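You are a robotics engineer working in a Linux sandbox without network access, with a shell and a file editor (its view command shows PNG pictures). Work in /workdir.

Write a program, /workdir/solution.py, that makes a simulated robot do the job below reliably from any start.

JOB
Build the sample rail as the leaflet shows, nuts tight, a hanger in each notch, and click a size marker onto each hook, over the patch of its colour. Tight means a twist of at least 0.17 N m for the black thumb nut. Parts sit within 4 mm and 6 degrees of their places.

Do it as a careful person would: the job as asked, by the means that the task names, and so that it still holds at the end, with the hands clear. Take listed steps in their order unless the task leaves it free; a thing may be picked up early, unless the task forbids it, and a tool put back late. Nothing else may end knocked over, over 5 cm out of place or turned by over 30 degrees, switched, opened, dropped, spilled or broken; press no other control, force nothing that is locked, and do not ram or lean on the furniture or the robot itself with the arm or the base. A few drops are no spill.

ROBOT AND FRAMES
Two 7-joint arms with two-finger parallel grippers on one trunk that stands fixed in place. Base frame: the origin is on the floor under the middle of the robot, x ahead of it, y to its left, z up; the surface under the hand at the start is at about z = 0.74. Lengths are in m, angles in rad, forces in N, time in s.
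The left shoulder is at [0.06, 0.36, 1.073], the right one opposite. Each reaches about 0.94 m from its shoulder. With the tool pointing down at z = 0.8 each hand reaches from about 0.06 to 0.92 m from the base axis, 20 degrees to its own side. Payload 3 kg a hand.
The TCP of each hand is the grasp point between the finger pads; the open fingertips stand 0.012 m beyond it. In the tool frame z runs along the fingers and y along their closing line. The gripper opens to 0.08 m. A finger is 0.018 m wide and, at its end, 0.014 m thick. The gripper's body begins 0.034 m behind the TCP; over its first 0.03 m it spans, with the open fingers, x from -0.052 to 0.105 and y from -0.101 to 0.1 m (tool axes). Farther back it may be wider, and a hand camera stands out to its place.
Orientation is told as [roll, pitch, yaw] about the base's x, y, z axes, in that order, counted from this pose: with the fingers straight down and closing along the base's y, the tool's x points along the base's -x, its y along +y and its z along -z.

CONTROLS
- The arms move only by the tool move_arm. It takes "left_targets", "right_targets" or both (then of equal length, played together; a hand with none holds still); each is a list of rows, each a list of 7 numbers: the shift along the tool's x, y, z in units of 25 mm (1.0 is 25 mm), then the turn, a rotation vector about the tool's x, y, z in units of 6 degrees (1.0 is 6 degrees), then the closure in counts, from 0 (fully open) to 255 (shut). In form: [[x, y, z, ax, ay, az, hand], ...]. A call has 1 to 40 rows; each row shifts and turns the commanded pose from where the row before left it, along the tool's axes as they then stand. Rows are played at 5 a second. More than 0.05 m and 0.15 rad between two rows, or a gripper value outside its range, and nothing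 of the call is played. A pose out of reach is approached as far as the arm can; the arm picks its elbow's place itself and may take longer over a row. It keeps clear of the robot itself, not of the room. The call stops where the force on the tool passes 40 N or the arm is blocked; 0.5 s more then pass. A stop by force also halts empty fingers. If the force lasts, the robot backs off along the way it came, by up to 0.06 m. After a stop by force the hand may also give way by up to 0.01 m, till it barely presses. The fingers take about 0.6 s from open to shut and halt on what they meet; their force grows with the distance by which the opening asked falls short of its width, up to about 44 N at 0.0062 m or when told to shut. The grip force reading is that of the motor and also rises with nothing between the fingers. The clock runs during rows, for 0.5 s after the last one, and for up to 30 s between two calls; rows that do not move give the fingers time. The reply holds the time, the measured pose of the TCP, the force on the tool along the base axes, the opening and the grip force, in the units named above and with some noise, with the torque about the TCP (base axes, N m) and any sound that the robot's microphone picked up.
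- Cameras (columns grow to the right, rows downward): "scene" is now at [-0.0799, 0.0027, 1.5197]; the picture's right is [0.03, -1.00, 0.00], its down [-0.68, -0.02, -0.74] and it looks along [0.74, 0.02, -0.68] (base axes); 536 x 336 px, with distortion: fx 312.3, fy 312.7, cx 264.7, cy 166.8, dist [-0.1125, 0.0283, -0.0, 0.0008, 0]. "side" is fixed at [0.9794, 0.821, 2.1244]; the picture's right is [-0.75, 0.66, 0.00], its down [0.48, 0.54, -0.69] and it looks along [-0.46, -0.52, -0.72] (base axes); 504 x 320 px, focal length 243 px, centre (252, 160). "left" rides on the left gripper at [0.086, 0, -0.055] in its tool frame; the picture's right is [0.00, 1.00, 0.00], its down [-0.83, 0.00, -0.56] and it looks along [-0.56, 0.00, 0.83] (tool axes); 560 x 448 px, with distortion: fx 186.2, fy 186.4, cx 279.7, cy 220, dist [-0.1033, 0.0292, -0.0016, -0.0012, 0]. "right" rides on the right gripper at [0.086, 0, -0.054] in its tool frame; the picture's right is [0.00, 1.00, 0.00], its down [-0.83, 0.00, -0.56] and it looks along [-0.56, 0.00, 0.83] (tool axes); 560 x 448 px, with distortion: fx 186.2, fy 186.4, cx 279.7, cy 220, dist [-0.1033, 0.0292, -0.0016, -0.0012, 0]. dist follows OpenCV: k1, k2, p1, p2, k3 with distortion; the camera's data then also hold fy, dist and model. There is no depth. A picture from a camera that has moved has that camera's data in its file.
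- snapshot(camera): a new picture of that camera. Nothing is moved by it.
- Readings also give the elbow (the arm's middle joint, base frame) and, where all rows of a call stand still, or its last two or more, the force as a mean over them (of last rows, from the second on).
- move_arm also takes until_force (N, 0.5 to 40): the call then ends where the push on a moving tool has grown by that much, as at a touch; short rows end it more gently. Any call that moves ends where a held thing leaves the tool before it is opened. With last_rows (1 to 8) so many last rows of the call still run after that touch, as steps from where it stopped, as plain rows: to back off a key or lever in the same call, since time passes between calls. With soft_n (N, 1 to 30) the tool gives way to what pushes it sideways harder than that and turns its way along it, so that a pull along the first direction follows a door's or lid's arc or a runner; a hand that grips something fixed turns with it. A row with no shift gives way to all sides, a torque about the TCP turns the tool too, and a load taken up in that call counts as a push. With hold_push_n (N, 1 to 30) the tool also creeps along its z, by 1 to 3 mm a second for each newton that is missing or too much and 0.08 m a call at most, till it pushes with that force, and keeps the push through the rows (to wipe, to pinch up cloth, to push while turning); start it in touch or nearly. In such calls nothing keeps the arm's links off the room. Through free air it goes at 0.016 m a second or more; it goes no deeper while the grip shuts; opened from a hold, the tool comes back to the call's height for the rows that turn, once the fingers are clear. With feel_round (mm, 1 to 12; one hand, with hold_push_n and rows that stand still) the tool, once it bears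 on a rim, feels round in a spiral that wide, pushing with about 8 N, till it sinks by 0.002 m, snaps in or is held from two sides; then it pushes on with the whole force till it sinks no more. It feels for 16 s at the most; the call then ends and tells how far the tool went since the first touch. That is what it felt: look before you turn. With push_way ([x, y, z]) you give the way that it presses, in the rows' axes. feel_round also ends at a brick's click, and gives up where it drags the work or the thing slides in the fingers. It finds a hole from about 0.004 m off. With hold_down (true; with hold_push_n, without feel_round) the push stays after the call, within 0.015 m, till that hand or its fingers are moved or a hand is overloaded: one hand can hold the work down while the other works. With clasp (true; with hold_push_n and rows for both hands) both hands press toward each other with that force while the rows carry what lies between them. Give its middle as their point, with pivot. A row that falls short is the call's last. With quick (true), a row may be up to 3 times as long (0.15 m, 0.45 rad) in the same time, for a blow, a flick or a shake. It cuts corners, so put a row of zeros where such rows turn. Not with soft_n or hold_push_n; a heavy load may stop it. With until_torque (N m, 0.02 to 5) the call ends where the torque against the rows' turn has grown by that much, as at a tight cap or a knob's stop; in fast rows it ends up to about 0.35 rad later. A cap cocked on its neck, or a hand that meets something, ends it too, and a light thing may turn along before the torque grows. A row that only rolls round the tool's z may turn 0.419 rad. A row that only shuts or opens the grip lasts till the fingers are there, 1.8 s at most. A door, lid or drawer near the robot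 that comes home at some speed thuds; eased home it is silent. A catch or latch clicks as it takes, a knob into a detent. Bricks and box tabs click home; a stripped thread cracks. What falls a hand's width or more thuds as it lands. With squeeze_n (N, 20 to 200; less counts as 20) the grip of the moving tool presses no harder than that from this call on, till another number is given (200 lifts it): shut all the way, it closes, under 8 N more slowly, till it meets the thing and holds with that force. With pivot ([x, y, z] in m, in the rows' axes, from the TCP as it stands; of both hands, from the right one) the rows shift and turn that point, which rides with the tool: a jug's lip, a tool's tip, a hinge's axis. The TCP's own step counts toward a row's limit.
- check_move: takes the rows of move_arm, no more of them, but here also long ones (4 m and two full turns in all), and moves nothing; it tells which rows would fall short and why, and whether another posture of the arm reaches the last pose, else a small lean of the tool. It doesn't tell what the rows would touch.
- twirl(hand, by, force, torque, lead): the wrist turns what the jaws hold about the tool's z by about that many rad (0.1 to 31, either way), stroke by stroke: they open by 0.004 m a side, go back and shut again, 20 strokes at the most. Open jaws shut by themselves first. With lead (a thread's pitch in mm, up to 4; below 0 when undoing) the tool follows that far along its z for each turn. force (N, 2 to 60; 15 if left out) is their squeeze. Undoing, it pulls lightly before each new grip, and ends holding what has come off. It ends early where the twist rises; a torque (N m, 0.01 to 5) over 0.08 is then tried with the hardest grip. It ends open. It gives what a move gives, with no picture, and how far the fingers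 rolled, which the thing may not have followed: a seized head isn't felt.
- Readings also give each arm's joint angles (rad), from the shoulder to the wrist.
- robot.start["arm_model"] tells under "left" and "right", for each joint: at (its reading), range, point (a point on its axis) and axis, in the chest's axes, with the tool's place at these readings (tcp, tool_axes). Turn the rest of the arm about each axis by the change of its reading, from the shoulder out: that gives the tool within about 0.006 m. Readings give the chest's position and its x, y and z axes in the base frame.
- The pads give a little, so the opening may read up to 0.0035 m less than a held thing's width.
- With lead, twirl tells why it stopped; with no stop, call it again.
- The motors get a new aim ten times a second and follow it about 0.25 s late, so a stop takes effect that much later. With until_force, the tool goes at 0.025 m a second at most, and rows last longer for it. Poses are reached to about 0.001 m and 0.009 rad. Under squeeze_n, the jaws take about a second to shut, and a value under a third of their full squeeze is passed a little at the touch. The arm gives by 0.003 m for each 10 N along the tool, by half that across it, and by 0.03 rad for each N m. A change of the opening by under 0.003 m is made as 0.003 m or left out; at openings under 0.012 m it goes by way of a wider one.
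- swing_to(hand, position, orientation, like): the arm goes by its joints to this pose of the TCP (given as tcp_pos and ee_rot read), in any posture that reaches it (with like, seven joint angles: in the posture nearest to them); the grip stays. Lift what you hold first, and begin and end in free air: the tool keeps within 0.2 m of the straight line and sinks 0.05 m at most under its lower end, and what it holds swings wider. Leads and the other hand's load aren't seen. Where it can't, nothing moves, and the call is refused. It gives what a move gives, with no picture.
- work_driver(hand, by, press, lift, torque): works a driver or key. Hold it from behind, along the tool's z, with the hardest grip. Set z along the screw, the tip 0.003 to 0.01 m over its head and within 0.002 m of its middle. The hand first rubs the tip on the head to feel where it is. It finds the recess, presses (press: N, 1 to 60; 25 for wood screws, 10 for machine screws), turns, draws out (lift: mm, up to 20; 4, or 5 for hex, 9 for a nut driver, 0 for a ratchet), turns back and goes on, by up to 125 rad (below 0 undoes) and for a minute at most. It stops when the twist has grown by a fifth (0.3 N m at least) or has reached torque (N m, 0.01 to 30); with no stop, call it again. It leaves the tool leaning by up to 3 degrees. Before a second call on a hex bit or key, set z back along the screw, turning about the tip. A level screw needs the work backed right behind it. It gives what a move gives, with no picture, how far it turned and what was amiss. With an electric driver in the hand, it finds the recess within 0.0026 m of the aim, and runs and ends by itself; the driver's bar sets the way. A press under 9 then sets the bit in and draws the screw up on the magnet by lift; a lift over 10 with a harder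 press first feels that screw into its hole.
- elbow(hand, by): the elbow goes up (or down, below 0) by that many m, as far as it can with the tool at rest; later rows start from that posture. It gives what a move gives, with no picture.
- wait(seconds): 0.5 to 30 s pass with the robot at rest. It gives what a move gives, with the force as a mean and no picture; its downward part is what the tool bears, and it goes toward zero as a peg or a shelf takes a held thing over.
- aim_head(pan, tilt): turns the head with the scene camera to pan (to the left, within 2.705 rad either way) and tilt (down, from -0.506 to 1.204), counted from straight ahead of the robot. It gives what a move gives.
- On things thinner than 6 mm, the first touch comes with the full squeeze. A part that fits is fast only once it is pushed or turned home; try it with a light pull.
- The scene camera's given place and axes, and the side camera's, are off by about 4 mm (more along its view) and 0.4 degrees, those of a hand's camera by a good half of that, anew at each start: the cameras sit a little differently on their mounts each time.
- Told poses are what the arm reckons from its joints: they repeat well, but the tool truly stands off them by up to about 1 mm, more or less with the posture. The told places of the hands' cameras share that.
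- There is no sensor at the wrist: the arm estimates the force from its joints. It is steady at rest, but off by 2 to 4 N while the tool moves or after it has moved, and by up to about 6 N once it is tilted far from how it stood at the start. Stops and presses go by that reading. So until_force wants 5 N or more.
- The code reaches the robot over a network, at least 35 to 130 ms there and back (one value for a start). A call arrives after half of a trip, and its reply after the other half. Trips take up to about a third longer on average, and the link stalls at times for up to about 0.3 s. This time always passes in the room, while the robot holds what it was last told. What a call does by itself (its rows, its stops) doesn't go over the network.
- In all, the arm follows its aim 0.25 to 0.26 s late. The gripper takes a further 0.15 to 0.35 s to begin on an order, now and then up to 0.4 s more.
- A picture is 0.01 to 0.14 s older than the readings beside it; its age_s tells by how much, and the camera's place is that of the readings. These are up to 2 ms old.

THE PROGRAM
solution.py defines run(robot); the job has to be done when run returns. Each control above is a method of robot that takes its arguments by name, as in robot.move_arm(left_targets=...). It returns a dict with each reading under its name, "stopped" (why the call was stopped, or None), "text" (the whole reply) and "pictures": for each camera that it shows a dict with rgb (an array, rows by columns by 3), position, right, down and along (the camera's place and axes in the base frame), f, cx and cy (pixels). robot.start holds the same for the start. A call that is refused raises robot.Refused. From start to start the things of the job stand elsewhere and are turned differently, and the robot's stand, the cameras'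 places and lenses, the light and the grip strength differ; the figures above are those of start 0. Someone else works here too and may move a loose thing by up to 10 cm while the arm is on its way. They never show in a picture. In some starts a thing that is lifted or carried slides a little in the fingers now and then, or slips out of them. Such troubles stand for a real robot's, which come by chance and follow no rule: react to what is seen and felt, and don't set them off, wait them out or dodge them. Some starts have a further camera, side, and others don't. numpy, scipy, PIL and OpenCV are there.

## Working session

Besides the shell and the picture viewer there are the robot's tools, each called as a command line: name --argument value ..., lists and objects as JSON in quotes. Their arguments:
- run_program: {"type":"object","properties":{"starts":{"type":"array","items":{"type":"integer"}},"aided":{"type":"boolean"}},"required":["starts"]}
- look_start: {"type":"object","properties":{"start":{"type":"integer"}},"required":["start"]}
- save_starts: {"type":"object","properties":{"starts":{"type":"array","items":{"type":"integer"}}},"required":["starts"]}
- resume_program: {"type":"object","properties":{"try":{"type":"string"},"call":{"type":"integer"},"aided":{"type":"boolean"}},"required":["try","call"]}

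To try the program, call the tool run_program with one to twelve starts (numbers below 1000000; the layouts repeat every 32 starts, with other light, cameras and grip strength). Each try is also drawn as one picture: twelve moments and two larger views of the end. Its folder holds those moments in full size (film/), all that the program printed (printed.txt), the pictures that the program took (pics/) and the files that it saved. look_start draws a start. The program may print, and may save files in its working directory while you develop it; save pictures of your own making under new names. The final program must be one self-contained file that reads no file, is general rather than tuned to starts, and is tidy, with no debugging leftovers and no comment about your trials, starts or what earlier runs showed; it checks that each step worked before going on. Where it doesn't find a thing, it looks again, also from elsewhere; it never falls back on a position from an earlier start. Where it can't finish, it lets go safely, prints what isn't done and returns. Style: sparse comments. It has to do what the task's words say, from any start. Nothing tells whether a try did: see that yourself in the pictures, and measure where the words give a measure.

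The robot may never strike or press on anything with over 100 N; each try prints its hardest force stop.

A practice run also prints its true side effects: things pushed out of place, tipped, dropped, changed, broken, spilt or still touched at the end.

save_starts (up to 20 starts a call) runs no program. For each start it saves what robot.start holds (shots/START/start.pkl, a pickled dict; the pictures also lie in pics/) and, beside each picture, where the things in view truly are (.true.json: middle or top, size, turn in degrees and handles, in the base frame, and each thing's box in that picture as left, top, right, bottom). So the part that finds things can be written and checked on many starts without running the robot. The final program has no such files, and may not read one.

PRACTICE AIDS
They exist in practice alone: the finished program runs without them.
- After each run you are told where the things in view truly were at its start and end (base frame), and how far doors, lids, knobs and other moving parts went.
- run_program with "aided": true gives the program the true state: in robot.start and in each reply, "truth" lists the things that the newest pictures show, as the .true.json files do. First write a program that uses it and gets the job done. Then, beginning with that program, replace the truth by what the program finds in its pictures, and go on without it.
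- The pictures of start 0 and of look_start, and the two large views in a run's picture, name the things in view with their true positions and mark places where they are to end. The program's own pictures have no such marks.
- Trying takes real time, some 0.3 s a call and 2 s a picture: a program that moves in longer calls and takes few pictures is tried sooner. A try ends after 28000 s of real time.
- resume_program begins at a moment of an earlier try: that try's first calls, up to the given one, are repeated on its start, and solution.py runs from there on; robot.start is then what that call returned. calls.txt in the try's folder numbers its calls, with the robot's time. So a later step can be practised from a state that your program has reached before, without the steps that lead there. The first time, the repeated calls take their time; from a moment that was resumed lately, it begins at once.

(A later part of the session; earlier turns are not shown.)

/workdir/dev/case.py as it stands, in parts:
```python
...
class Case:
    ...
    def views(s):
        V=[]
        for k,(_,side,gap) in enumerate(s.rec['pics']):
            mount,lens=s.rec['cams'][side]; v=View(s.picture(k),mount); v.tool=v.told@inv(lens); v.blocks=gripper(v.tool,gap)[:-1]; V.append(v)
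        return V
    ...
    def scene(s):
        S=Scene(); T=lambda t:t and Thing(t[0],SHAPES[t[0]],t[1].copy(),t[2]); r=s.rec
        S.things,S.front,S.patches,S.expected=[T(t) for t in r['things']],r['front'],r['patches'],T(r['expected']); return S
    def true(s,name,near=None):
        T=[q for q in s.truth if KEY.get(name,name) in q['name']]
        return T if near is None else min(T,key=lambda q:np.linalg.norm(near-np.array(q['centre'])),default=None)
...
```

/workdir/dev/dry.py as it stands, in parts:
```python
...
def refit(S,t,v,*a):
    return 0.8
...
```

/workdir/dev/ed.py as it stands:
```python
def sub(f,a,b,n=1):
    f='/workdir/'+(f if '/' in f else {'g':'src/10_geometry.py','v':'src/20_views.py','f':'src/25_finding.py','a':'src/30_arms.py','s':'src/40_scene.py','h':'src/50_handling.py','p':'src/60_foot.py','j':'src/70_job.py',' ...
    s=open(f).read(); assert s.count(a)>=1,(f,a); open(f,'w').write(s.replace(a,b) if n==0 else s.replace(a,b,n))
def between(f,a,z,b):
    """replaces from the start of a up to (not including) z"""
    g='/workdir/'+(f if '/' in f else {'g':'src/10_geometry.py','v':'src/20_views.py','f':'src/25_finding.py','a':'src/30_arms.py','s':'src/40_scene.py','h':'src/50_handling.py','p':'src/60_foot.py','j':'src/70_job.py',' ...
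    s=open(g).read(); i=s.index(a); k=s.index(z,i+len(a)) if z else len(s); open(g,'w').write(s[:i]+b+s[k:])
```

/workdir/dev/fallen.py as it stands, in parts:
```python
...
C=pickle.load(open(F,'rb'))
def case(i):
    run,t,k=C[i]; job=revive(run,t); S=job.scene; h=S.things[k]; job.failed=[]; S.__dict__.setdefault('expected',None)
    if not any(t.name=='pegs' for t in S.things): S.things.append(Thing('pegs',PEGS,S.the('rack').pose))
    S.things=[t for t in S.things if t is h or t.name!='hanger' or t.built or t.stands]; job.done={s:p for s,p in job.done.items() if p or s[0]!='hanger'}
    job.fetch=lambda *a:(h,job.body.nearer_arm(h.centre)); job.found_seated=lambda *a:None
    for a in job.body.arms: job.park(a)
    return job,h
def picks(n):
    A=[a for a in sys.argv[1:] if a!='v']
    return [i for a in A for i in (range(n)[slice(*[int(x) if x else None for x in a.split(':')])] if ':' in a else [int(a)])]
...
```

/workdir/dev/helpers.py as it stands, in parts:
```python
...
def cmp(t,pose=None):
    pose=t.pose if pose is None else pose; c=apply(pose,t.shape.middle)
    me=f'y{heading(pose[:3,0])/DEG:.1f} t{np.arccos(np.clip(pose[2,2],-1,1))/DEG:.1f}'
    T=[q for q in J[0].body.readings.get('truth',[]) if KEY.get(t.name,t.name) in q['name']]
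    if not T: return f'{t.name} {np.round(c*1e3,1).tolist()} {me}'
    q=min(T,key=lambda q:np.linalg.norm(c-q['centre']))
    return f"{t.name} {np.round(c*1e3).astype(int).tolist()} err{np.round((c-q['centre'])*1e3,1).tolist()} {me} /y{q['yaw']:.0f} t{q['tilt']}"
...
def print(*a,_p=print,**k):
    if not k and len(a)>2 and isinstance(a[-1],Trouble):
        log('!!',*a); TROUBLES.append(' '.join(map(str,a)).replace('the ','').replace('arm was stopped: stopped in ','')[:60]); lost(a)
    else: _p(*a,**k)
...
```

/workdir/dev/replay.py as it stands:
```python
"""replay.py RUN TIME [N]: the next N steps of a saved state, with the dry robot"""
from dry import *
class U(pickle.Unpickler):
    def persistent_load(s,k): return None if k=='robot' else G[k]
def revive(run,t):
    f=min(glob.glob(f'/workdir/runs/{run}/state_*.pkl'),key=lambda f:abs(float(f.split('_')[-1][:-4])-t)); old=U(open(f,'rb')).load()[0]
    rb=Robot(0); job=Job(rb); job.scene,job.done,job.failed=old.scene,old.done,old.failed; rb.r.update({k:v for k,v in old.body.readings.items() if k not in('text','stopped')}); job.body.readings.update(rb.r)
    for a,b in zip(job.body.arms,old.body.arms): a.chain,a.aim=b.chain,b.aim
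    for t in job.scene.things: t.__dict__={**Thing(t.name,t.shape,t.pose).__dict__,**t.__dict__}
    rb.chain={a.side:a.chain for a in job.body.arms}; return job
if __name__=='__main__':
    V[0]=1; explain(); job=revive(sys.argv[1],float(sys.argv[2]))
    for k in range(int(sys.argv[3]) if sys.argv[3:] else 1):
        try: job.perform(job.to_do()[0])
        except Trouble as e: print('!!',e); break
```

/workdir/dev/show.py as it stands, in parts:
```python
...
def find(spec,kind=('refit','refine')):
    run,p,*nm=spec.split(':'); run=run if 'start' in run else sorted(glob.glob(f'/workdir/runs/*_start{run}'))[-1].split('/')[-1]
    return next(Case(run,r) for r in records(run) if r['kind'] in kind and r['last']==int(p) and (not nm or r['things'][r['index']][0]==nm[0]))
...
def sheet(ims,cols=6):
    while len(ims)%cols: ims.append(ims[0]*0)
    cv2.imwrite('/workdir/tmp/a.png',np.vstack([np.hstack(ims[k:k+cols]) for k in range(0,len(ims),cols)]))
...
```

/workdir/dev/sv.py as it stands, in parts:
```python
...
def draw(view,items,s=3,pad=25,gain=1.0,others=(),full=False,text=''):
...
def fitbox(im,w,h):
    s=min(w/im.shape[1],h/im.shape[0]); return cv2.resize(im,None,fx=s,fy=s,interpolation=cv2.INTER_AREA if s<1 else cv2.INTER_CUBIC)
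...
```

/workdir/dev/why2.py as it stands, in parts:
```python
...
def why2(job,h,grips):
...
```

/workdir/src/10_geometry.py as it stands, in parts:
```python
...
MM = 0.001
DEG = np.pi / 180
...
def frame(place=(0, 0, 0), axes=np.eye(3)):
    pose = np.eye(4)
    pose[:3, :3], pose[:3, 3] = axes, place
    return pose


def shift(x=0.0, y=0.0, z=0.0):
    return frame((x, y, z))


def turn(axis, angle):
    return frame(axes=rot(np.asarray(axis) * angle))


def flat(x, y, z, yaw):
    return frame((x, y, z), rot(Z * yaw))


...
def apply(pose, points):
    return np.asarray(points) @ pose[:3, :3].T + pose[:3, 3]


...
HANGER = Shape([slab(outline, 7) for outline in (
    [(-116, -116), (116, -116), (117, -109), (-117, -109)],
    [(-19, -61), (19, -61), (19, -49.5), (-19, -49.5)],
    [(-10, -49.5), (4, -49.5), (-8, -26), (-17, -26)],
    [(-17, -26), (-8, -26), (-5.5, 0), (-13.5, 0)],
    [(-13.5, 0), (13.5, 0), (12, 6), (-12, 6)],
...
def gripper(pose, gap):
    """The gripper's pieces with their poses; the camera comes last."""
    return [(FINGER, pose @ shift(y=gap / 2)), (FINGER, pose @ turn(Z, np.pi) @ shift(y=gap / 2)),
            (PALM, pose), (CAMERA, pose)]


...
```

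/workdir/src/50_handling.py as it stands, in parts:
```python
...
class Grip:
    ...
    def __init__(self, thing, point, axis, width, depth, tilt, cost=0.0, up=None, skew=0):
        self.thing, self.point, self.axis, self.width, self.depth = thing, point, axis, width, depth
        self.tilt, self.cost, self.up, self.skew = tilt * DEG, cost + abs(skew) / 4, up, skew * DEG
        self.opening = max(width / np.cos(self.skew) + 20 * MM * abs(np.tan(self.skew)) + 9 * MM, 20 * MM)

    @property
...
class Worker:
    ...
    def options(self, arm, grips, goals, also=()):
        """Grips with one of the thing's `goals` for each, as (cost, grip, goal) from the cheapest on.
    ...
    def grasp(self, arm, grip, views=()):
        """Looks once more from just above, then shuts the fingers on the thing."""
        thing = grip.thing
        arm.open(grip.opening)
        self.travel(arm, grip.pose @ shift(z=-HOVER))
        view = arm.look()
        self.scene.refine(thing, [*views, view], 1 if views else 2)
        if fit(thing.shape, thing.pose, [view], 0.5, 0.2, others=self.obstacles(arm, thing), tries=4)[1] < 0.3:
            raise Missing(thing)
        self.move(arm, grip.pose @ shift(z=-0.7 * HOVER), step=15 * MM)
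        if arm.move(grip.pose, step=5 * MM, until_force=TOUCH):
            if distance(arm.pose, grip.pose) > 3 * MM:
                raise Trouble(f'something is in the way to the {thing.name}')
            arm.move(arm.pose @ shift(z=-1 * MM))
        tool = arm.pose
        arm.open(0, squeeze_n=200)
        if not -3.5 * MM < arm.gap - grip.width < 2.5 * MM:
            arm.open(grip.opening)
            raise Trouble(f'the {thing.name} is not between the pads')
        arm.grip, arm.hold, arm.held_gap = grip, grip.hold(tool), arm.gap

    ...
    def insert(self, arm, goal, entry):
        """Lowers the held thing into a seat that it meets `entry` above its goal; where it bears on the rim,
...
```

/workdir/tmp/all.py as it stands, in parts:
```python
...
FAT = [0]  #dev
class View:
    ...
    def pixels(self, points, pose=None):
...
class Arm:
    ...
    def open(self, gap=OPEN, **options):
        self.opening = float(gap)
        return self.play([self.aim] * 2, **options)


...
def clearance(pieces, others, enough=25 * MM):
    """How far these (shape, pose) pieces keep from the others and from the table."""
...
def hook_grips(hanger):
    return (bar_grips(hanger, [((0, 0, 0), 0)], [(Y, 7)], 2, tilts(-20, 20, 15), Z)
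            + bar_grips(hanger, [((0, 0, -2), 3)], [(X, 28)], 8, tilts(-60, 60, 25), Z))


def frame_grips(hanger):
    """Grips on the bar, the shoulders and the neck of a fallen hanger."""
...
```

```bash
cd /workdir; grep -H "refit.*hanger.* t[6-9][0-9]$\|refit.*hanger.* t1[0-9][0-9]$" runs/0[2-4]*/log.txt | sed 's/runs.//; s/.log.txt//; s/  */ /g; s/refit//; s/, /,/g' | awk '{k=$1; sub(/:.*/,"",k); k=k substr($5,1,3); if(!(k in s)){s[k]=1; print}}' | cut -c1-140; cat src/20_views.py | sed -n 60,155p
```

```text
021_start192:941#331p75  2 s0.68 hanger [813,111,750] err[1.6,-1.2,0.8] y-127.8 t90.1 /y-128 t91
021_start193:1056#395p86  2 s0.72 hanger [772,199,750] err[1.0,0.8,-1.6] y3.8 t88.7 /y4 t90
021_start193:1243#478p113  2 s0.75 hanger [797,9,747] err[2.0,0.4,0.5] y149.0 t92.9 /y149 t93
021_start203:1174#461p92  2 s0.70 hanger [751,-72,749] err[-0.7,1.8,1.6] y147.7 t91.0 /y148 t93
021_start203:1386#570p119  2 s0.69 hanger [723,195,770] err[0.5,-0.1,0.6] y-18.1 t88.9 /y-18 t90
021_start205:913#328p76  2 s0.63 hanger [820,243,758] err[0.7,1.9,2.9] y26.3 t103.4 /y26 t100
021_start205:1200#448p104  2 s0.68 hanger [798,-46,749] err[0.6,2.2,1.6] y168.3 t91.3 /y168 t93
021_start205:1402#535p131  2 s0.70 hanger [720,198,773] err[0.2,0.2,0.5] y88.9 t72.9 /y89 t73
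021_start207:1285#520p117  2 s0.70 hanger [746,221,759] err[0.8,1.8,0.6] y136.0 t92.2 /y136 t94
021_start210:1111#413p89  2 s0.62 hanger [740,-36,751] err[0.2,1.4,0.4] y138.1 t87.3 /y138 t88
021_start210:1266#484p112  2 s0.65 hanger [739,-35,752] err[-0.5,1.7,1.0] y137.9 t86.7 /y138 t88
021_start210:1775#713p185  2 s0.72 hanger [682,256,752] err[0.3,0.8,-1.2] y85.3 t88.6 /y85 t89
021_start211:943#343p77  2 s0.64 hanger [693,34,756] err[1.2,0.1,1.3] y96.7 t82.7 /y97 t83
021_start211:1171#454p100  2 s0.63 hanger [709,307,793] err[0.2,-2.5,0.4] y41.9 t66.2 /y42 t68
021_start215:931#343p77  2 s0.69 hanger [749,-129,751] err[0.5,1.2,1.0] y136.4 t87.5 /y136 t88
021_start215:1120#418p95  2 s0.76 hanger [701,154,767] err[0.4,-0.8,0.4] y56.2 t86.7 /y56 t87
021_start216:922#318p75  2 s0.74 hanger [716,84,755] err[2.2,0.6,0.0] y90.5 t82.7 /y91 t84
021_start216:1209#446p103  2 s0.67 hanger [807,300,768] err[1.0,0.6,-1.1] y11.9 t91.5 /y12 t90
022_start250:1842#936p275  2 s0.67 hanger [719,184,758] err[1.7,0.0,0.6] y76.7 t93.2 /y77 t94
022_start250:2052#1039p298  2 s0.71 hanger [665,212,752] err[1.7,0.2,-0.1] y96.5 t88.5 /y97 t90
022_start250:2214#1118p316  2 s0.63 hanger [728,342,769] err[1.2,1.6,-0.3] y-6.1 t89.4 /y-6 t90
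037_start328:1393#535p125  2 s0.67 hanger [725,227,769] err[0.7,0.7,1.0] y99.7 t73.1 /y100 t74
037_start330:1350#482p135  2 s0.63 hanger [720,234,768] err[1.1,0.8,-0.7] y3.2 t91.5 /y3 t90
037_start335:1248#506p130  2 s0.63 hanger [820,239,758] err[1.6,1.1,2.0] y-0.3 t104.6 /y-1 t103
037_start335:1406#554p147  2 s0.74 hanger [721,260,762] err[-0.2,1.4,2.5] y-2.7 t92.8 /y-3 t96
037_start335:1684#639p170  2 s0.71 hanger [761,232,757] err[0.2,0.6,1.1] y-6.6 t101.4 /y-7 t101
037_start335:2217#862p231  2 s0.66 hanger [742,324,774] err[2.2,-0.1,-1.4] y77.4 t67.7 /y77 t69
037_start342:1392#573p128  2 s0.67 hanger [686,265,757] err[1.0,1.4,1.4] y106.5 t90.5 /y107 t92
037_start347:1042#365p83  2 s0.68 hanger [728,143,752] err[1.5,-1.0,0.8] y-131.3 t87.1 /y-131 t88
041_start429:1063#351p9  2 s0.68 hanger [766,6,752] err[1.1,2.2,3.3] y125.7 t82.9 /y126 t85
041_start429:1171#383p18  2 s0.65 hanger [829,116,745] err[1.3,2.2,2.4] y135.0 t88.8 /y135 t90
042_start430:1193#439p9  2 s0.69 hanger [805,118,761] err[-0.7,-1.6,1.4] y-169.1 t77.7 /y-169 t80
042_start430:1293#472p18  2 s0.63 hanger [818,135,752] err[-0.3,-1.6,3.3] y-161.2 t82.8 /y-161 t85

    def mask(self, tint):
        return np.float32(self.tints == list(TINTS).index(tint))

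    def covered(self, pieces):
        image = np.zeros(self.rgb.shape[:2], np.uint8)
        for shape, pose in pieces:
            for solid in shape.solids:
                uv = self.pixels(apply(pose, (solid[:, None] + solid).reshape(-1, 3) / 2))
                cv2.fillConvexPoly(image, cv2.convexHull(uv.astype(np.int32)), 1)
        return cv2.dilate(image, np.ones((5, 5))) > 0

    def white_bars(self):
        shade = cv2.GaussianBlur(self.rgb.min(2), (0, 0), 0.7)
        shade /= np.median(shade)
        return np.clip(cv2.morphologyEx(shade, cv2.MORPH_TOPHAT, np.ones((13, 13))) / 0.25, 0, 1) * np.clip((shade - 0.8) / 0.4, 0, 1)

    def edges(self, uv, normals, reach):
        """Offsets and strengths (0 to 1) of the clearest edges along each normal."""
        offsets = np.arange(-reach - 1, reach + 1.1, 0.5)
        line = uv[:, None] + offsets[None, :, None] * normals[:, None]
        gx, gy = (self.read(s, line) for s in self.slopes)
        nx, ny = normals[:, 0, None, None], normals[:, 1, None, None]
        rise = np.linalg.norm(gx * nx + gy * ny, axis=2)
        clear = np.maximum(rise - np.linalg.norm(gy * nx - gx * ny, axis=2), 0)[:, 2:-2]
        before, here, after = rise[:, :-4], rise[:, 2:-2], rise[:, 4:]
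        peak = (here >= rise[:, 1:-3]) & (here > rise[:, 3:-1]) & (here > (before + after) / 2)
        exact = offsets[2:-2] + np.clip((after - before) / (2 * (2 * here - before - after) + 1e-9), -0.6, 0.6)
        strength = peak * clear ** 2 / (clear ** 2 + 2 * self.grain ** 2)
        best = np.argsort(-strength, axis=1)[:, :8]
        return np.take_along_axis(exact, best, 1), np.take_along_axis(strength, best, 1)


def outline(shape, pose, view, others=()):
    """The shape's edge points in a view, their normals in the picture, their weights, which way is out
    (0 for an inner edge), and which are not hidden."""
    eye = apply(inv(pose), view.eye)
    facing = (shape.normals * unit(eye - shape.points)[:, None]).sum(2) >= 0
    rim = facing[:, 0] != facing[:, 1]
    keep = rim | (facing.all(1) & shape.sharp)
    keep[keep] = ~shape.hides(shape.points[keep], eye, -0.05 * MM)
    keep[keep] = view.sees(apply(pose, shape.points[keep]))
    points = shape.points[keep]
    step, out = (view.pixels(apply(pose, points + way / 2)) - view.pixels(apply(pose, points - way / 2))
                 for way in (shape.tangents[keep], shape.normals[keep].sum(1) * MM))
    normals, weights = unit(step) @ [[0, 1], [-1, 0]], np.minimum(np.linalg.norm(step, axis=1) / 3, 1.5)
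    return points, normals, weights, rim[keep] * np.sign((out * normals).sum(1)), view.sees(apply(pose, points), others)


def fit(shape, start, views, shifts, turns, axes=None, others=(), tries=120, doubt=0.3):
    """The pose near `start` whose edges match the views best, and the share of its edges that match.

    shifts (mm) and turns (degrees) tell how far off `start` may be, along and about `axes`
    (by default the base axes, at the shape's middle). A seventh unknown is how much a picture fattens the shape.
    Edges that the others hide count against the match with the weight `doubt`.
    """
    axes = frame(apply(start, shape.middle)) if axes is None else axes
    spread = np.r_[np.broadcast_to(shifts, 3) * MM, np.broadcast_to(turns, 3) * DEG, 0]
    random = np.random.default_rng(0)
    state, score = np.zeros(7), 0.0

    def posed(d):
        return axes @ frame(d[:3] * spread[:3], rot(d[3:6] * spread[3:6])) @ inv(axes) @ start

    for scatter, count in ((1.0, tries), (0.25, tries // 4), (0.0, 1), (0.0, 1)):
        poses = [posed(state + 0.01 * d) for d in np.r_[np.zeros((1, 7)), np.eye(6, 7)]]
        found, total = [], 5
        for view in views:
            *parts, free = outline(shape, poses[0], view, others)
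            total += parts[2] @ np.where(free, 1, doubt)
            stride = 1 + free.sum() // 400 if scatter else 1
            points, normals, weights, out = (part[free][::stride] for part in parts)
            if len(points):
                uv = np.array([view.pixels(apply(p, points)) for p in poses])
                rates = ((uv[1:] - uv[0]) * normals).sum(2).T / 0.01
                reach = int(np.clip(2.5 * scatter * np.percentile(np.linalg.norm(rates, axis=1), 90), 4, 50))
                found.append((np.c_[rates, FATTENING * out], weights * stride, *view.edges(uv[0], normals, reach)))
        if not found:
            return start, 0.0
        rates, weights, offsets, strengths = (np.concatenate(a).astype(np.float32) for a in zip(*found))
        steps = random.uniform(-1.7, 1.7, (count, 7)) * scatter * (spread > 0)
        steps[0] = 0
        widest = np.clip(0.3 * scatter * np.median(np.linalg.norm(rates, axis=1)), 1.0, 5.0)
        outer = (rates[:, :, None] * rates[:, None, :]).reshape(-1, 49)
        for blur in np.geomspace(widest, 0.7, 9):
            miss = offsets - (steps.astype(np.float32) @ rates.T)[:, :, None]
            match = strengths * np.exp(miss * miss * np.float32(-0.5 / blur ** 2))
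            share = match * (weights / (match.sum(2) + 0.15))[:, :, None] * np.float32(0.25 / blur ** 2)
            normal = (share.sum(2) @ outer).reshape(-1, 7, 7) + np.eye(7)
            steps = np.linalg.solve(normal, ((share * offsets).sum(2) @ rates - state)[:, :, None])[:, :, 0]
        miss = offsets - (steps @ rates.T)[:, :, None]
        scores = (strengths * np.exp(-0.5 * miss ** 2)).max(2) @ weights / total
        best = np.argmax(scores - 0.005 * ((state + steps) ** 2).sum(1))
        state, score = np.r_[(state + steps[best])[:6], 0], scores[best]
        FAT[0] = steps[best][6] * FATTENING  #dev
    return posed(state), score
```

```bash
cd /workdir; cat dev/case.py dev/show.py dev/tclose.py | cut -c1-260; ls cases
```

```text
"""recorded vision cases: records(run) -> list; Case(run,rec) or Case.load(name): .scene .views .overview .truth"""
import sys; sys.path.insert(0,'/workdir/dev')
from sv import *
import os,functools
SHAPES=dict(foot=FOOT,post=POST,rail=RAIL,nut=NUT,hanger=HANGER,board=BOARD,rack=RACK,pegs=PEGS,leaflet=LEAFLET,clutter=CLUTTER,**dict.fromkeys(COLOURS,MARKER)); KEY=dict(rail='notched',hanger='small')
def stream(f):
    f=open(f,'rb')
    try:
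        while True: yield pickle.load(f)
    except (EOFError,pickle.UnpicklingError): return
def records(run): return list(stream(f'/workdir/runs/{run}/cases.pkl'))
@functools.lru_cache(4)
def truths(run):
    T=list(stream(f'/workdir/runs/{run}/truths.pkl')); return {p:t for c,p,cam,t in T}
@functools.lru_cache(4)
def pics(run): return [None]+sorted((f for f in glob.glob(f'/workdir/runs/{run}/pics/*.png') if not f.split('/')[-1].startswith('000')),key=lambda n:int(n.split('/')[-1].split('_')[0]))
class Case:
    def __init__(s,run,rec):
        s.run,s.rec=run,rec; ids=[p[0] for p in rec['pics']]+[rec['last']]*(rec['kind']=='survey')
        s.raw=[(json.load(open(pics(run)[k][:-4]+'.json')),open(pics(run)[k],'rb').read()) for k in ids]
        s.truth=list({(q['name'],*np.round(np.array(q['centre'])/.006)):q for k in ids for q in truths(run).get(k,[])}.values())
    def save(s,name): pickle.dump(s.__dict__,open(f'/workdir/cases/{name}.pkl','wb'))
    @staticmethod
    def load(name):
        s=Case.__new__(Case); s.__dict__=pickle.load(open(name if '/' in name else f'/workdir/cases/{name}.pkl','rb')); return s
    def picture(s,k): return dict(s.raw[k][0],rgb=cv2.imdecode(np.frombuffer(s.raw[k][1],np.uint8),1)[:,:,::-1].copy())
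    def views(s):
        V=[]
        for k,(_,side,gap) in enumerate(s.rec['pics']):
            mount,lens=s.rec['cams'][side]; v=View(s.picture(k),mount); v.tool=v.told@inv(lens); v.blocks=gripper(v.tool,gap)[:-1]; V.append(v)
        return V
    @property
    def overview(s): return View(s.picture(-1))
    def scene(s):
        S=Scene(); T=lambda t:t and Thing(t[0],SHAPES[t[0]],t[1].copy(),t[2]); r=s.rec
        S.things,S.front,S.patches,S.expected=[T(t) for t in r['things']],r['front'],r['patches'],T(r['expected']); return S
    def true(s,name,near=None):
        T=[q for q in s.truth if KEY.get(name,name) in q['name']]
        return T if near is None else min(T,key=lambda q:np.linalg.norm(near-np.array(q['centre'])),default=None)
    def cmp(s,t):
        q=s.true(t.name,t.centre); me=f'{t.name} {np.round(t.centre*1e3).astype(int).tolist()} y{heading(t.pose[:3,0])/DEG:.0f} t{np.arccos(np.clip(t.pose[2,2],-1,1))/DEG:.0f}'
        return me+(f" err{np.round((t.centre-q['centre'])*1e3,1).tolist()} /y{q['yaw']:.0f} t{q['tilt']}" if q else '')
"""show.py RUN:PIC ... : the close case whose last picture is PIC, cropped round its thing (raw, brightened)"""
import sys; sys.path.insert(0,'/workdir/dev')
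from case import *
def find(spec,kind=('refit','refine')):
    run,p,*nm=spec.split(':'); run=run if 'start' in run else sorted(glob.glob(f'/workdir/runs/*_start{run}'))[-1].split('/')[-1]
    return next(Case(run,r) for r in records(run) if r['kind'] in kind and r['last']==int(p) and (not nm or r['things'][r['index']][0]==nm[0]))
def crop(v,c,r,size=260,gamma=.6):
    uv=v.pixels(c); k=v.focal[0]*r/np.linalg.norm(c-v.eye)
    M=np.array([[2*k/size,0,uv[0]-k],[0,2*k/size,uv[1]-k]]); im=cv2.warpAffine(np.float32(v.rgb),M,(size,size),flags=cv2.INTER_CUBIC|cv2.WARP_INVERSE_MAP)
    return np.uint8(255*(im.clip(0,255)/255)**gamma)[:,:,::-1].copy()
def sheet(ims,cols=6):
    while len(ims)%cols: ims.append(ims[0]*0)
    cv2.imwrite('/workdir/tmp/a.png',np.vstack([np.hstack(ims[k:k+cols]) for k in range(0,len(ims),cols)]))
if __name__=='__main__':
    ims=[]
    for spec in sys.argv[1:]:
        c=find(spec); t=c.scene().things[c.rec['index']]
        for v in c.views: ims.append(crop(v,t.centre,1.5*t.shape.radius)); cv2.putText(ims[-1],spec,(3,14),0,.5,(0,255,255))
    sheet(ims,min(6,len(ims)))
"""refit on close cases from perturbed truth: tclose.py KINDS"""
import sys; sys.path.insert(0,'/workdir/dev')
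from case import *
rng=np.random.default_rng(1); ims=[]
for f in sorted(glob.glob('/workdir/cases/*close*.pkl')):
    c=Case.load(f); q=c.rec['truth']; nm=next(n for n in('post','nut','rail') if KEY.get(n,n) in q['name'])
    if nm not in sys.argv[1].split(','): continue
    for k in range(2):
        S=c.scene(); S.things=[t for t in S.things if t.name!=nm or t.built]; sh=SHAPES[nm]; p=np.array(q['centre'])+rng.normal(size=3)*(.003,.003,.001)
        yaw=(q['yaw']+rng.normal())*DEG
        pose=flat(*p,yaw+90*DEG)@LYING[POST][0] if nm=='post' else flat(*p,yaw)@turn(X,np.pi*k)
        t=Thing(nm,sh,pose@frame(-sh.middle)); S.things.append(t); t0=time.time(); s=S.refit(t,c.views)
        print(f.split('/')[-1][:-4],f'{time.time()-t0:.0f}s {s:.2f}',c.cmp(t))
    ims+=[cv2.resize(draw(v,[(sh,t.pose)],s=3,pad=40,gain=1.5,text=f.split('/')[-1][:-4]),(260,260)) for v in c.views]
while len(ims)%6: ims.append(ims[0]*0)
cv2.imwrite('/workdir/tmp/a.png',np.vstack([np.hstack(ims[k:k+6]) for k in range(0,len(ims),6)]))
226_close1.pkl
226_close2.pkl
226_close3.pkl
226_close4.pkl
226_close5.pkl
226_foot0.pkl
226_foot1.pkl
226_survey0.pkl
227_close1.pkl
227_survey0.pkl
229_close1.pkl
229_survey0.pkl
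231_close1.pkl
231_close2.pkl
231_close3.pkl
231_close4.pkl
231_survey0.pkl
233_close1.pkl
233_close2.pkl
233_close3.pkl
233_survey0.pkl
241_close1.pkl
241_close2.pkl
241_close3.pkl
241_close4.pkl
241_survey0.pkl
250_close1.pkl
250_close2.pkl
250_close3.pkl
250_survey0.pkl
255_close1.pkl
255_close2.pkl
255_close3.pkl
255_survey0.pkl
324_flipnut.pkl
7_hover.pkl
fallen.pkl
mk
```

```bash
cd /workdir/dev; cat > ../tmp/hv.py <<'E'
import sys; sys.path.insert(0,'/workdir/dev')
from show import *
ims=[]
for spec in ('042_start430:18','041_start429:18'):
    c=find(spec); S=c.scene(); t=S.things[c.rec['index']]; s=S.refit(t,c.views); print(s,FAT,c.cmp(t),c.true('hanger',t.centre))
    for v in c.views:
        im=fitbox(draw(v,[(HANGER,t.pose)],s=4,pad=8),680,560); o=np.zeros((560,680,3),np.uint8); o[:im.shape[0],:im.shape[1]]=im; ims.append(o); print(np.round(v.eye-t.centre,3))
sheet(ims,2)
E
python ../tmp/hv.py
```

```text
0.6346700733884809 [np.float64(0.008339742549913312)] hanger [818, 135, 752] y-161 t83 err[-0.3, -1.6, 3.3] /y-161 t85 {'name': 'small hanger', 'centre': [0.818, 0.137, 0.749], 'size': [0.24, 0.007, 0.129], 'yaw': -161.0, 'tilt': 85, 'foot_top_z': [0.74, 0.758]}
[-0.082 -0.03   0.152]
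[-0.053  0.069  0.153]
0.6509089690612301 [np.float64(0.033444164828699476)] hanger [829, 116, 745] y135 t89 err[1.3, 2.2, 2.4] /y135 t90 {'name': 'small hanger', 'centre': [0.828, 0.114, 0.743], 'size': [0.24, 0.007, 0.129], 'yaw': 135.0, 'tilt': 90, 'foot_top_z': [0.74, 0.747]}
[-0.116 -0.015  0.131]
[-0.108  0.056  0.127]
```

View /workdir/tmp/a.png

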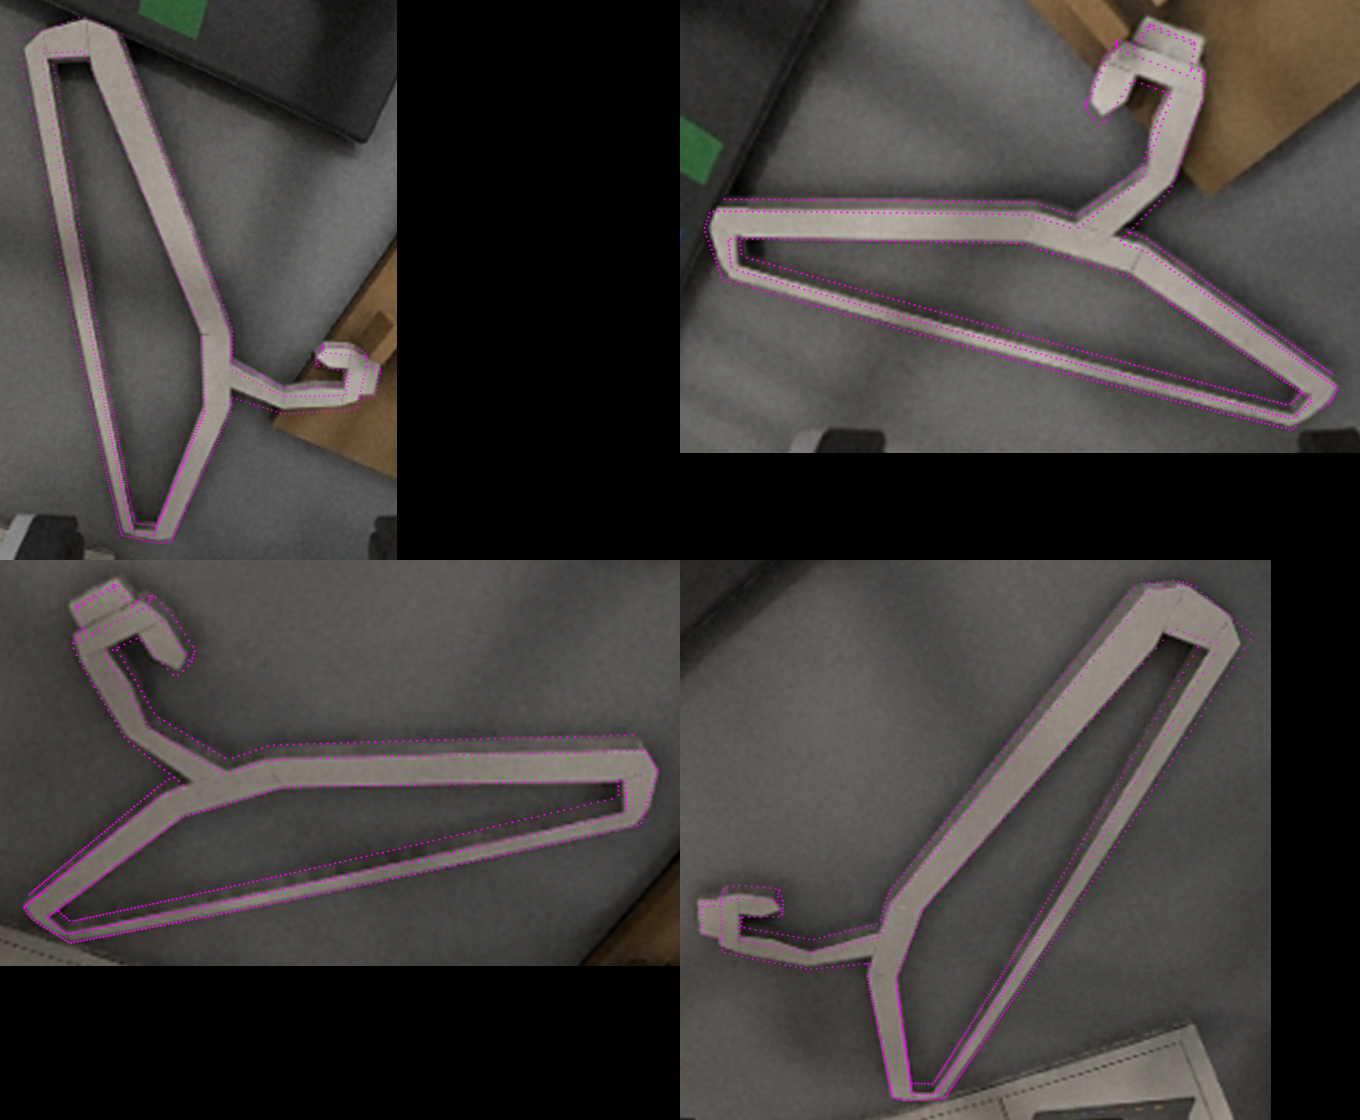

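```bash
cd /workdir/dev; cat > ../tmp/hr.py <<'E'
import sys; sys.path.insert(0,'/workdir/dev')
from show import *
c=find('041_start429:19'); S=c.scene(); t=S.things[c.rec['index']]
P=flat(.828,.114,.7435,135*DEG)@turn(X,-90*DEG)@frame(-np.array([0,0,-.0515]))
s=5; xs,zs=np.meshgrid(np.arange(-130,130,1/s),np.arange(20,-122,-1/s)); ims=[]
for v in c.views[:3]:
    pts=apply(P,np.stack([xs,0*xs-3.5,zs],-1)*MM); uv=np.float32(v.pixels(pts.reshape(-1,3)).reshape(*xs.shape,2))
    ims.append(cv2.remap(np.float32(v.rgb),uv[...,0],uv[...,1],cv2.INTER_CUBIC))
out=[]
for im in ims[:2]:
    im=np.uint8(np.clip(im*1.7,0,255))[:,:,::-1].copy()
    for x in range(-130,131,10):
        for z in range(-120,21,10): cv2.circle(im,((x+130)*s,(20-z)*s),1+(x%50==0 and z%50==0)*2,(255,0,0),-1)
    for p in HANGER.points[HANGER.points[:,1]<-.001]/MM: cv2.circle(im,(int((p[0]+130)*s),int((20-p[2])*s)),1,(0,0,255),-1)
    out.append(im)
cv2.imwrite('/workdir/tmp/a.png',np.vstack(out))
E
python ../tmp/hr.py
```

```text
(no output)
```

View /workdir/tmp/a.png

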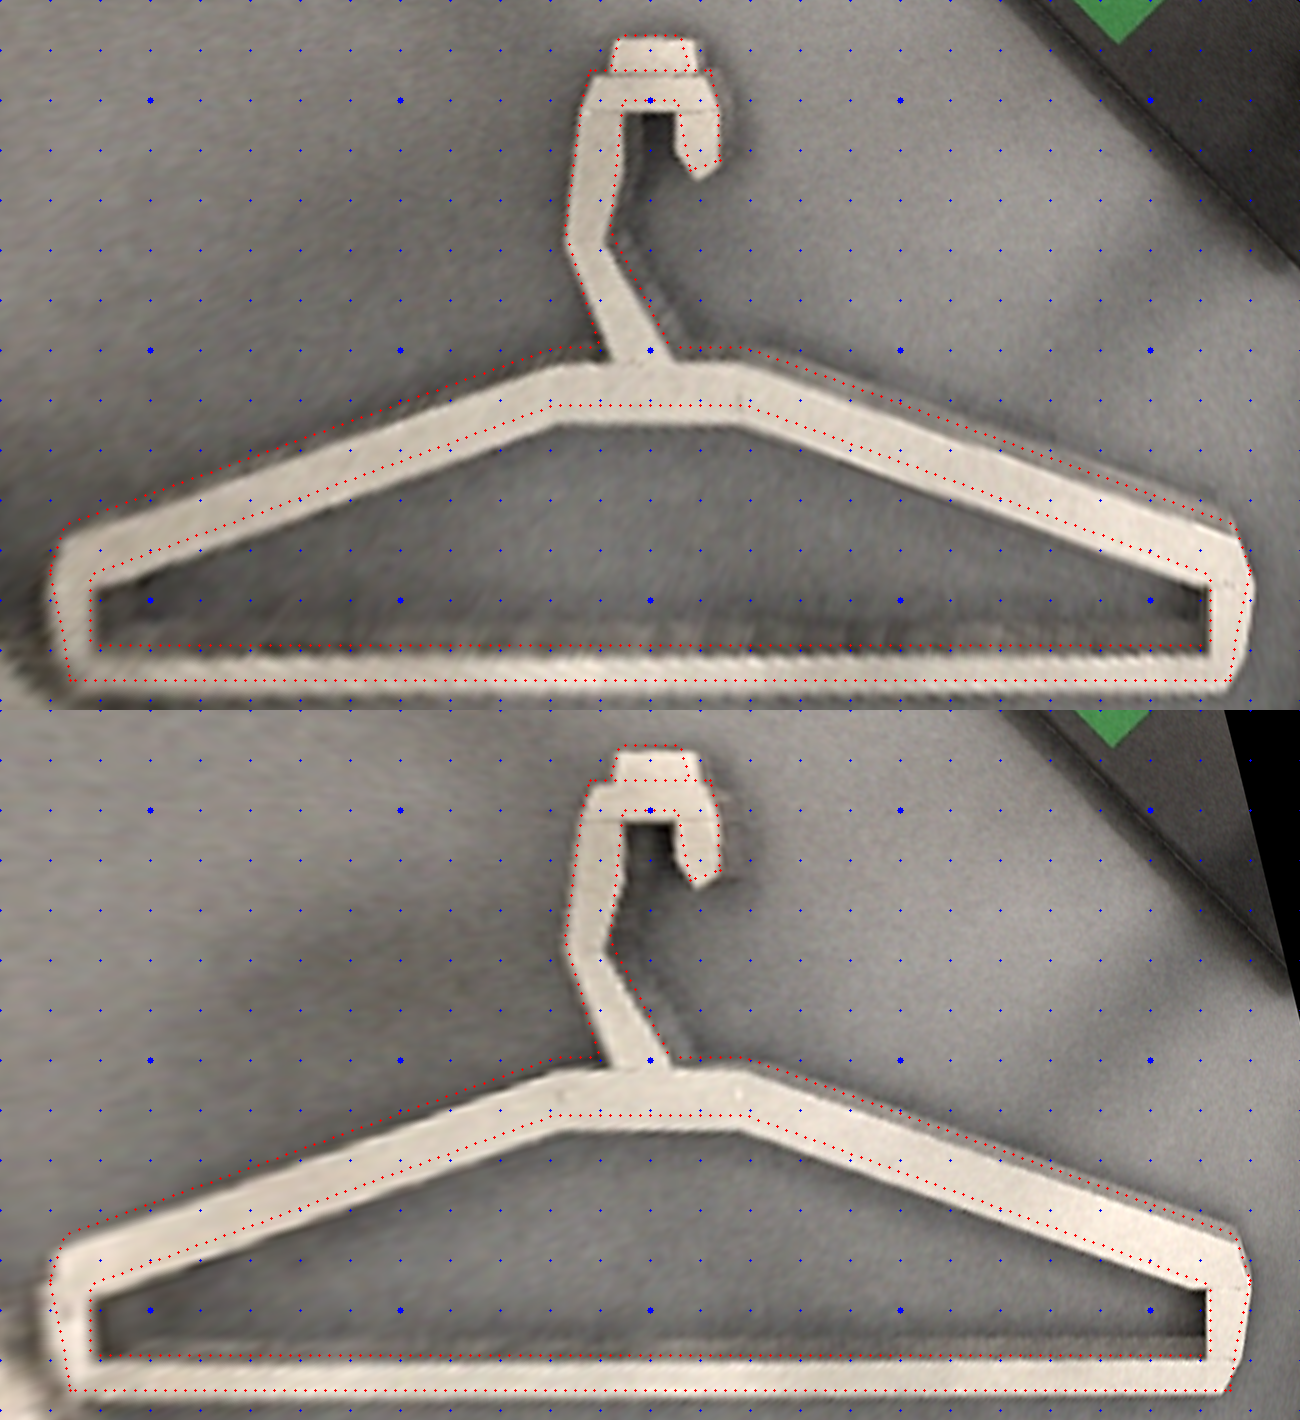

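```bash
cd /workdir/dev; python - <<'E'
from ed import *
sub('h','''        self.opening = max(width / np.cos(self.skew) + 20 * MM * abs(np.tan(self.skew)) + 9 * MM, 20 * MM)
''','''        self.span = width / np.cos(self.skew) + 20 * MM * abs(np.tan(self.skew))
        self.opening = max(self.span + 9 * MM, 20 * MM)
''')
sub('h','if not -3.5 * MM < arm.gap - grip.width < 2.5 * MM:','if not grip.width - 3.5 * MM < arm.gap < grip.span + 2.5 * MM:')
E
cat why2.py; python - <<'E'
import sys; sys.argv=['x']
from fallen import *
j=revive('042_start430',1364); k=next(k for k,t in enumerate(j.scene.things) if t.name=='hanger' and not t.built and not t.stands)
C.append(('042_start430',1364,k)); pickle.dump(C,open(F,'wb')); print(len(C))
E
python why2.py 31
```

```text
from replay import *
def why2(job,h,grips):
    S=job.scene
    for arm in job.body.arms:
        C=collections.Counter(); 
        room,q,F=arm.chain.solve([g.pose for g in grips]); room2,_,F2=arm.chain.solve([g.pose@shift(z=-HOVER) for g in grips])
        for g,r,r2,f in zip(grips,room,room2,F):
            if not g.fits: C['self']+=1; continue
            c=min((clearance(gripper(g.pose,g.opening),[(t.shape,t.pose)]),t.name) for t in S.things if t is not h)
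            if c[0]<-.0005: C['table' if clearance(gripper(g.pose,g.opening),[(NUT,shift(z=3))])<=c[0] else c[1]]+=1; continue
            if min(r,r2)<.04: C['reach']+=1; continue
            c=min((clearance([(FOREARM,f)],[(t.shape,t.pose)]),t.name) for t in S.things if t is not h)
            if c[0]<.012: C['fore '+c[1]]+=1; continue
            if job.tightness([g.pose@shift(z=-b) for b in(.012,.026,HOVER)],g.opening,S.others(h))==np.inf: C['backing']+=1; continue
            with imagined(arm,opening=g.opening): w=job.route(arm,g.pose@shift(z=-HOVER))
            C['ok' if w else 'no way']+=1
        print(arm.side,dict(C))
if __name__=='__main__':
  for run,t in(('038_start429',1010),('038_start430',1140),('037_start335',1980)):
    job=revive(run,t); S=job.scene; h=[x for x in S.loose('hanger') if not x.stands][0]; print(run,show(h.pose),h.centre.round(3),S.the('leaflet').pose[:3,3].round(3),S.the('foot').pose[:3,3].round(3))
    for a in job.body.arms: job.park(a)
    why2(job,h,frame_grips(h))
32
038_start429 [724.  -23.1 753.5] [-86.8  -0.5 125.8] [0.766 0.007 0.751] [0.962 0.008 0.741] [0.662 0.027 0.74 ]
left {'fore rail': 102, 'reach': 452, 'fore nut': 49, 'self': 155, 'leaflet': 7, 'nut': 14, 'rail': 35, 'post': 23, 'fore post': 1, 'foot': 62}
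right {'reach': 579, 'self': 155, 'leaflet': 7, 'nut': 14, 'rail': 35, 'post': 23, 'fore rail': 25, 'foot': 62}
038_start430 [798.1 168.5 767.9] [  79.5   -1.8 -169.4] [0.807 0.119 0.759] [ 0.972 -0.099  0.741] [ 0.653 -0.017  0.74 ]
left {'reach': 195, 'hanger': 272, 'self': 168, 'clutter': 109, 'table': 71, 'fore hanger': 8, 'rail': 22, 'leaflet': 4, 'ok': 14, 'fore nut': 2, 'pegs': 2, 'fore rail': 9, 'fore post': 5, 'post': 19}
right {'reach': 233, 'hanger': 272, 'self': 168, 'clutter': 109, 'table': 71, 'rail': 22, 'leaflet': 4, 'pegs': 2, 'post': 19}
037_start335 [731.2  93.8 750.2] [-88.   -0.1 133.7] [0.768 0.129 0.748] [0.955 0.044 0.742] [0.66  0.067 0.74 ]
left {'fore rail': 42, 'hanger': 327, 'ok': 21, 'fore hanger': 18, 'reach': 159, 'self': 155, 'leaflet': 14, 'fore post': 36, 'pegs': 5, 'rail': 16, 'post': 85, 'foot': 22}
right {'reach': 276, 'hanger': 327, 'self': 155, 'leaflet': 14, 'pegs': 5, 'rail': 16, 'post': 85, 'foot': 22}
```

```bash
cd /workdir/dev; cat > ../tmp/w.py <<'E'
import sys; sys.path.insert(0,'/workdir/dev')
from fallen import *
from why2 import why2
for i in picks(len(C)):
    job,h=case(i); why2(job,h,frame_grips(h))
E
python ../tmp/w.py 31; python pic.py 042_start430:24 2>/dev/null || python pic.py 430:24; cat pic.py
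```

```text
left {'clutter': 193, 'self': 158, 'table': 209, 'hanger': 159, 'rail': 11, 'ok': 11, 'pegs': 5, 'rack': 10, 'reach': 84, 'fore rail': 15, 'fore nut': 13, 'fore post': 10, 'fore hanger': 10, 'post': 12}
right {'clutter': 193, 'self': 158, 'table': 209, 'hanger': 159, 'rail': 11, 'reach': 143, 'pegs': 5, 'rack': 10, 'post': 12}
"""pic.py START N... [-s scale]: the program's pictures by number"""
import sys; sys.path.insert(0,'/workdir/dev')
import glob; from mont import mont
a=sys.argv[1:]; s=1
if '-s' in a: s=float(a[-1]); a=a[:-2]
fs=[]
for x in a:
    if ':' in x: r,x=x.split(':'); run=sorted(glob.glob(f'/workdir/runs/*_start{r}'))[-1] if 'start' not in r else '/workdir/runs/'+r; P=[None]+sorted((f for f in glob.glob(run+'/pics/*.png') if not f.split('/')[-1].startswith('000')),key=lambda n:int(n.split('/')[-1].split('_')[0]))
    fs.append(P[int(x)])
mont(fs,'/workdir/tmp/a.png',min(3,len(fs)),s)
```

View /workdir/tmp/a.png

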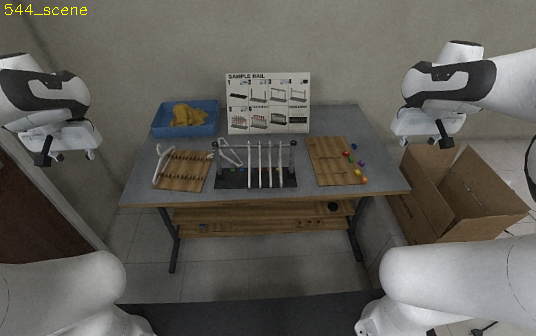

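```bash
cd /workdir/dev; cat > ../tmp/w.py <<'E'
import sys; sys.path.insert(0,'/workdir/dev')
from fallen import *
for i in picks(len(C)):
    job,h=case(i); H=hook_grips(h)
    for arm in job.body.arms:
        for c,g,_ in job.options(arm,frame_grips(h),lambda a:[(0,shift(z=.1)@h.pose)]):
            print(i,arm.side,round(c,1),g.point*1e3,round(g.tilt/DEG),round(g.skew/DEG),round(1e3*max(clearance(gripper(shift(z=1)@g.pose,g.opening),gripper(shift(z=1)@x.pose,x.opening)) for x in H)))
E
python ../tmp/w.py 31 6; grep -ho "leaf\[[^]]*\]" ../runs/038*/log.txt | uniq | tr '\n' ' '
```

```text
31 left 3.8 [ -7.5   0.  -38. ] 40 0 6
31 left 3.9 [ -7.5   0.  -38. ] 30 0 9
31 left 5.2 [ -7.5   0.  -38. ] -30 0 9
31 left 6.5 [ -7.5   0.  -38. ] 50 0 1
31 left 12.8 [ -7.5   0.  -38. ] 30 18 11
leaf[1041, 33, 870] leaf[1081, -16, 870] leaf[1079, 46, 870] leaf[1095, 66, 870] leaf[1025, 48, 870] leaf[1045, 29, 870] leaf[1044, 30, 870] leaf[1036, 35, 870] leaf[1027, 77, 870] leaf[1037, 3, 870] leaf[1047, -102, 870] leaf[1045, -52, 870] leaf[1046, -77, 870] 
```

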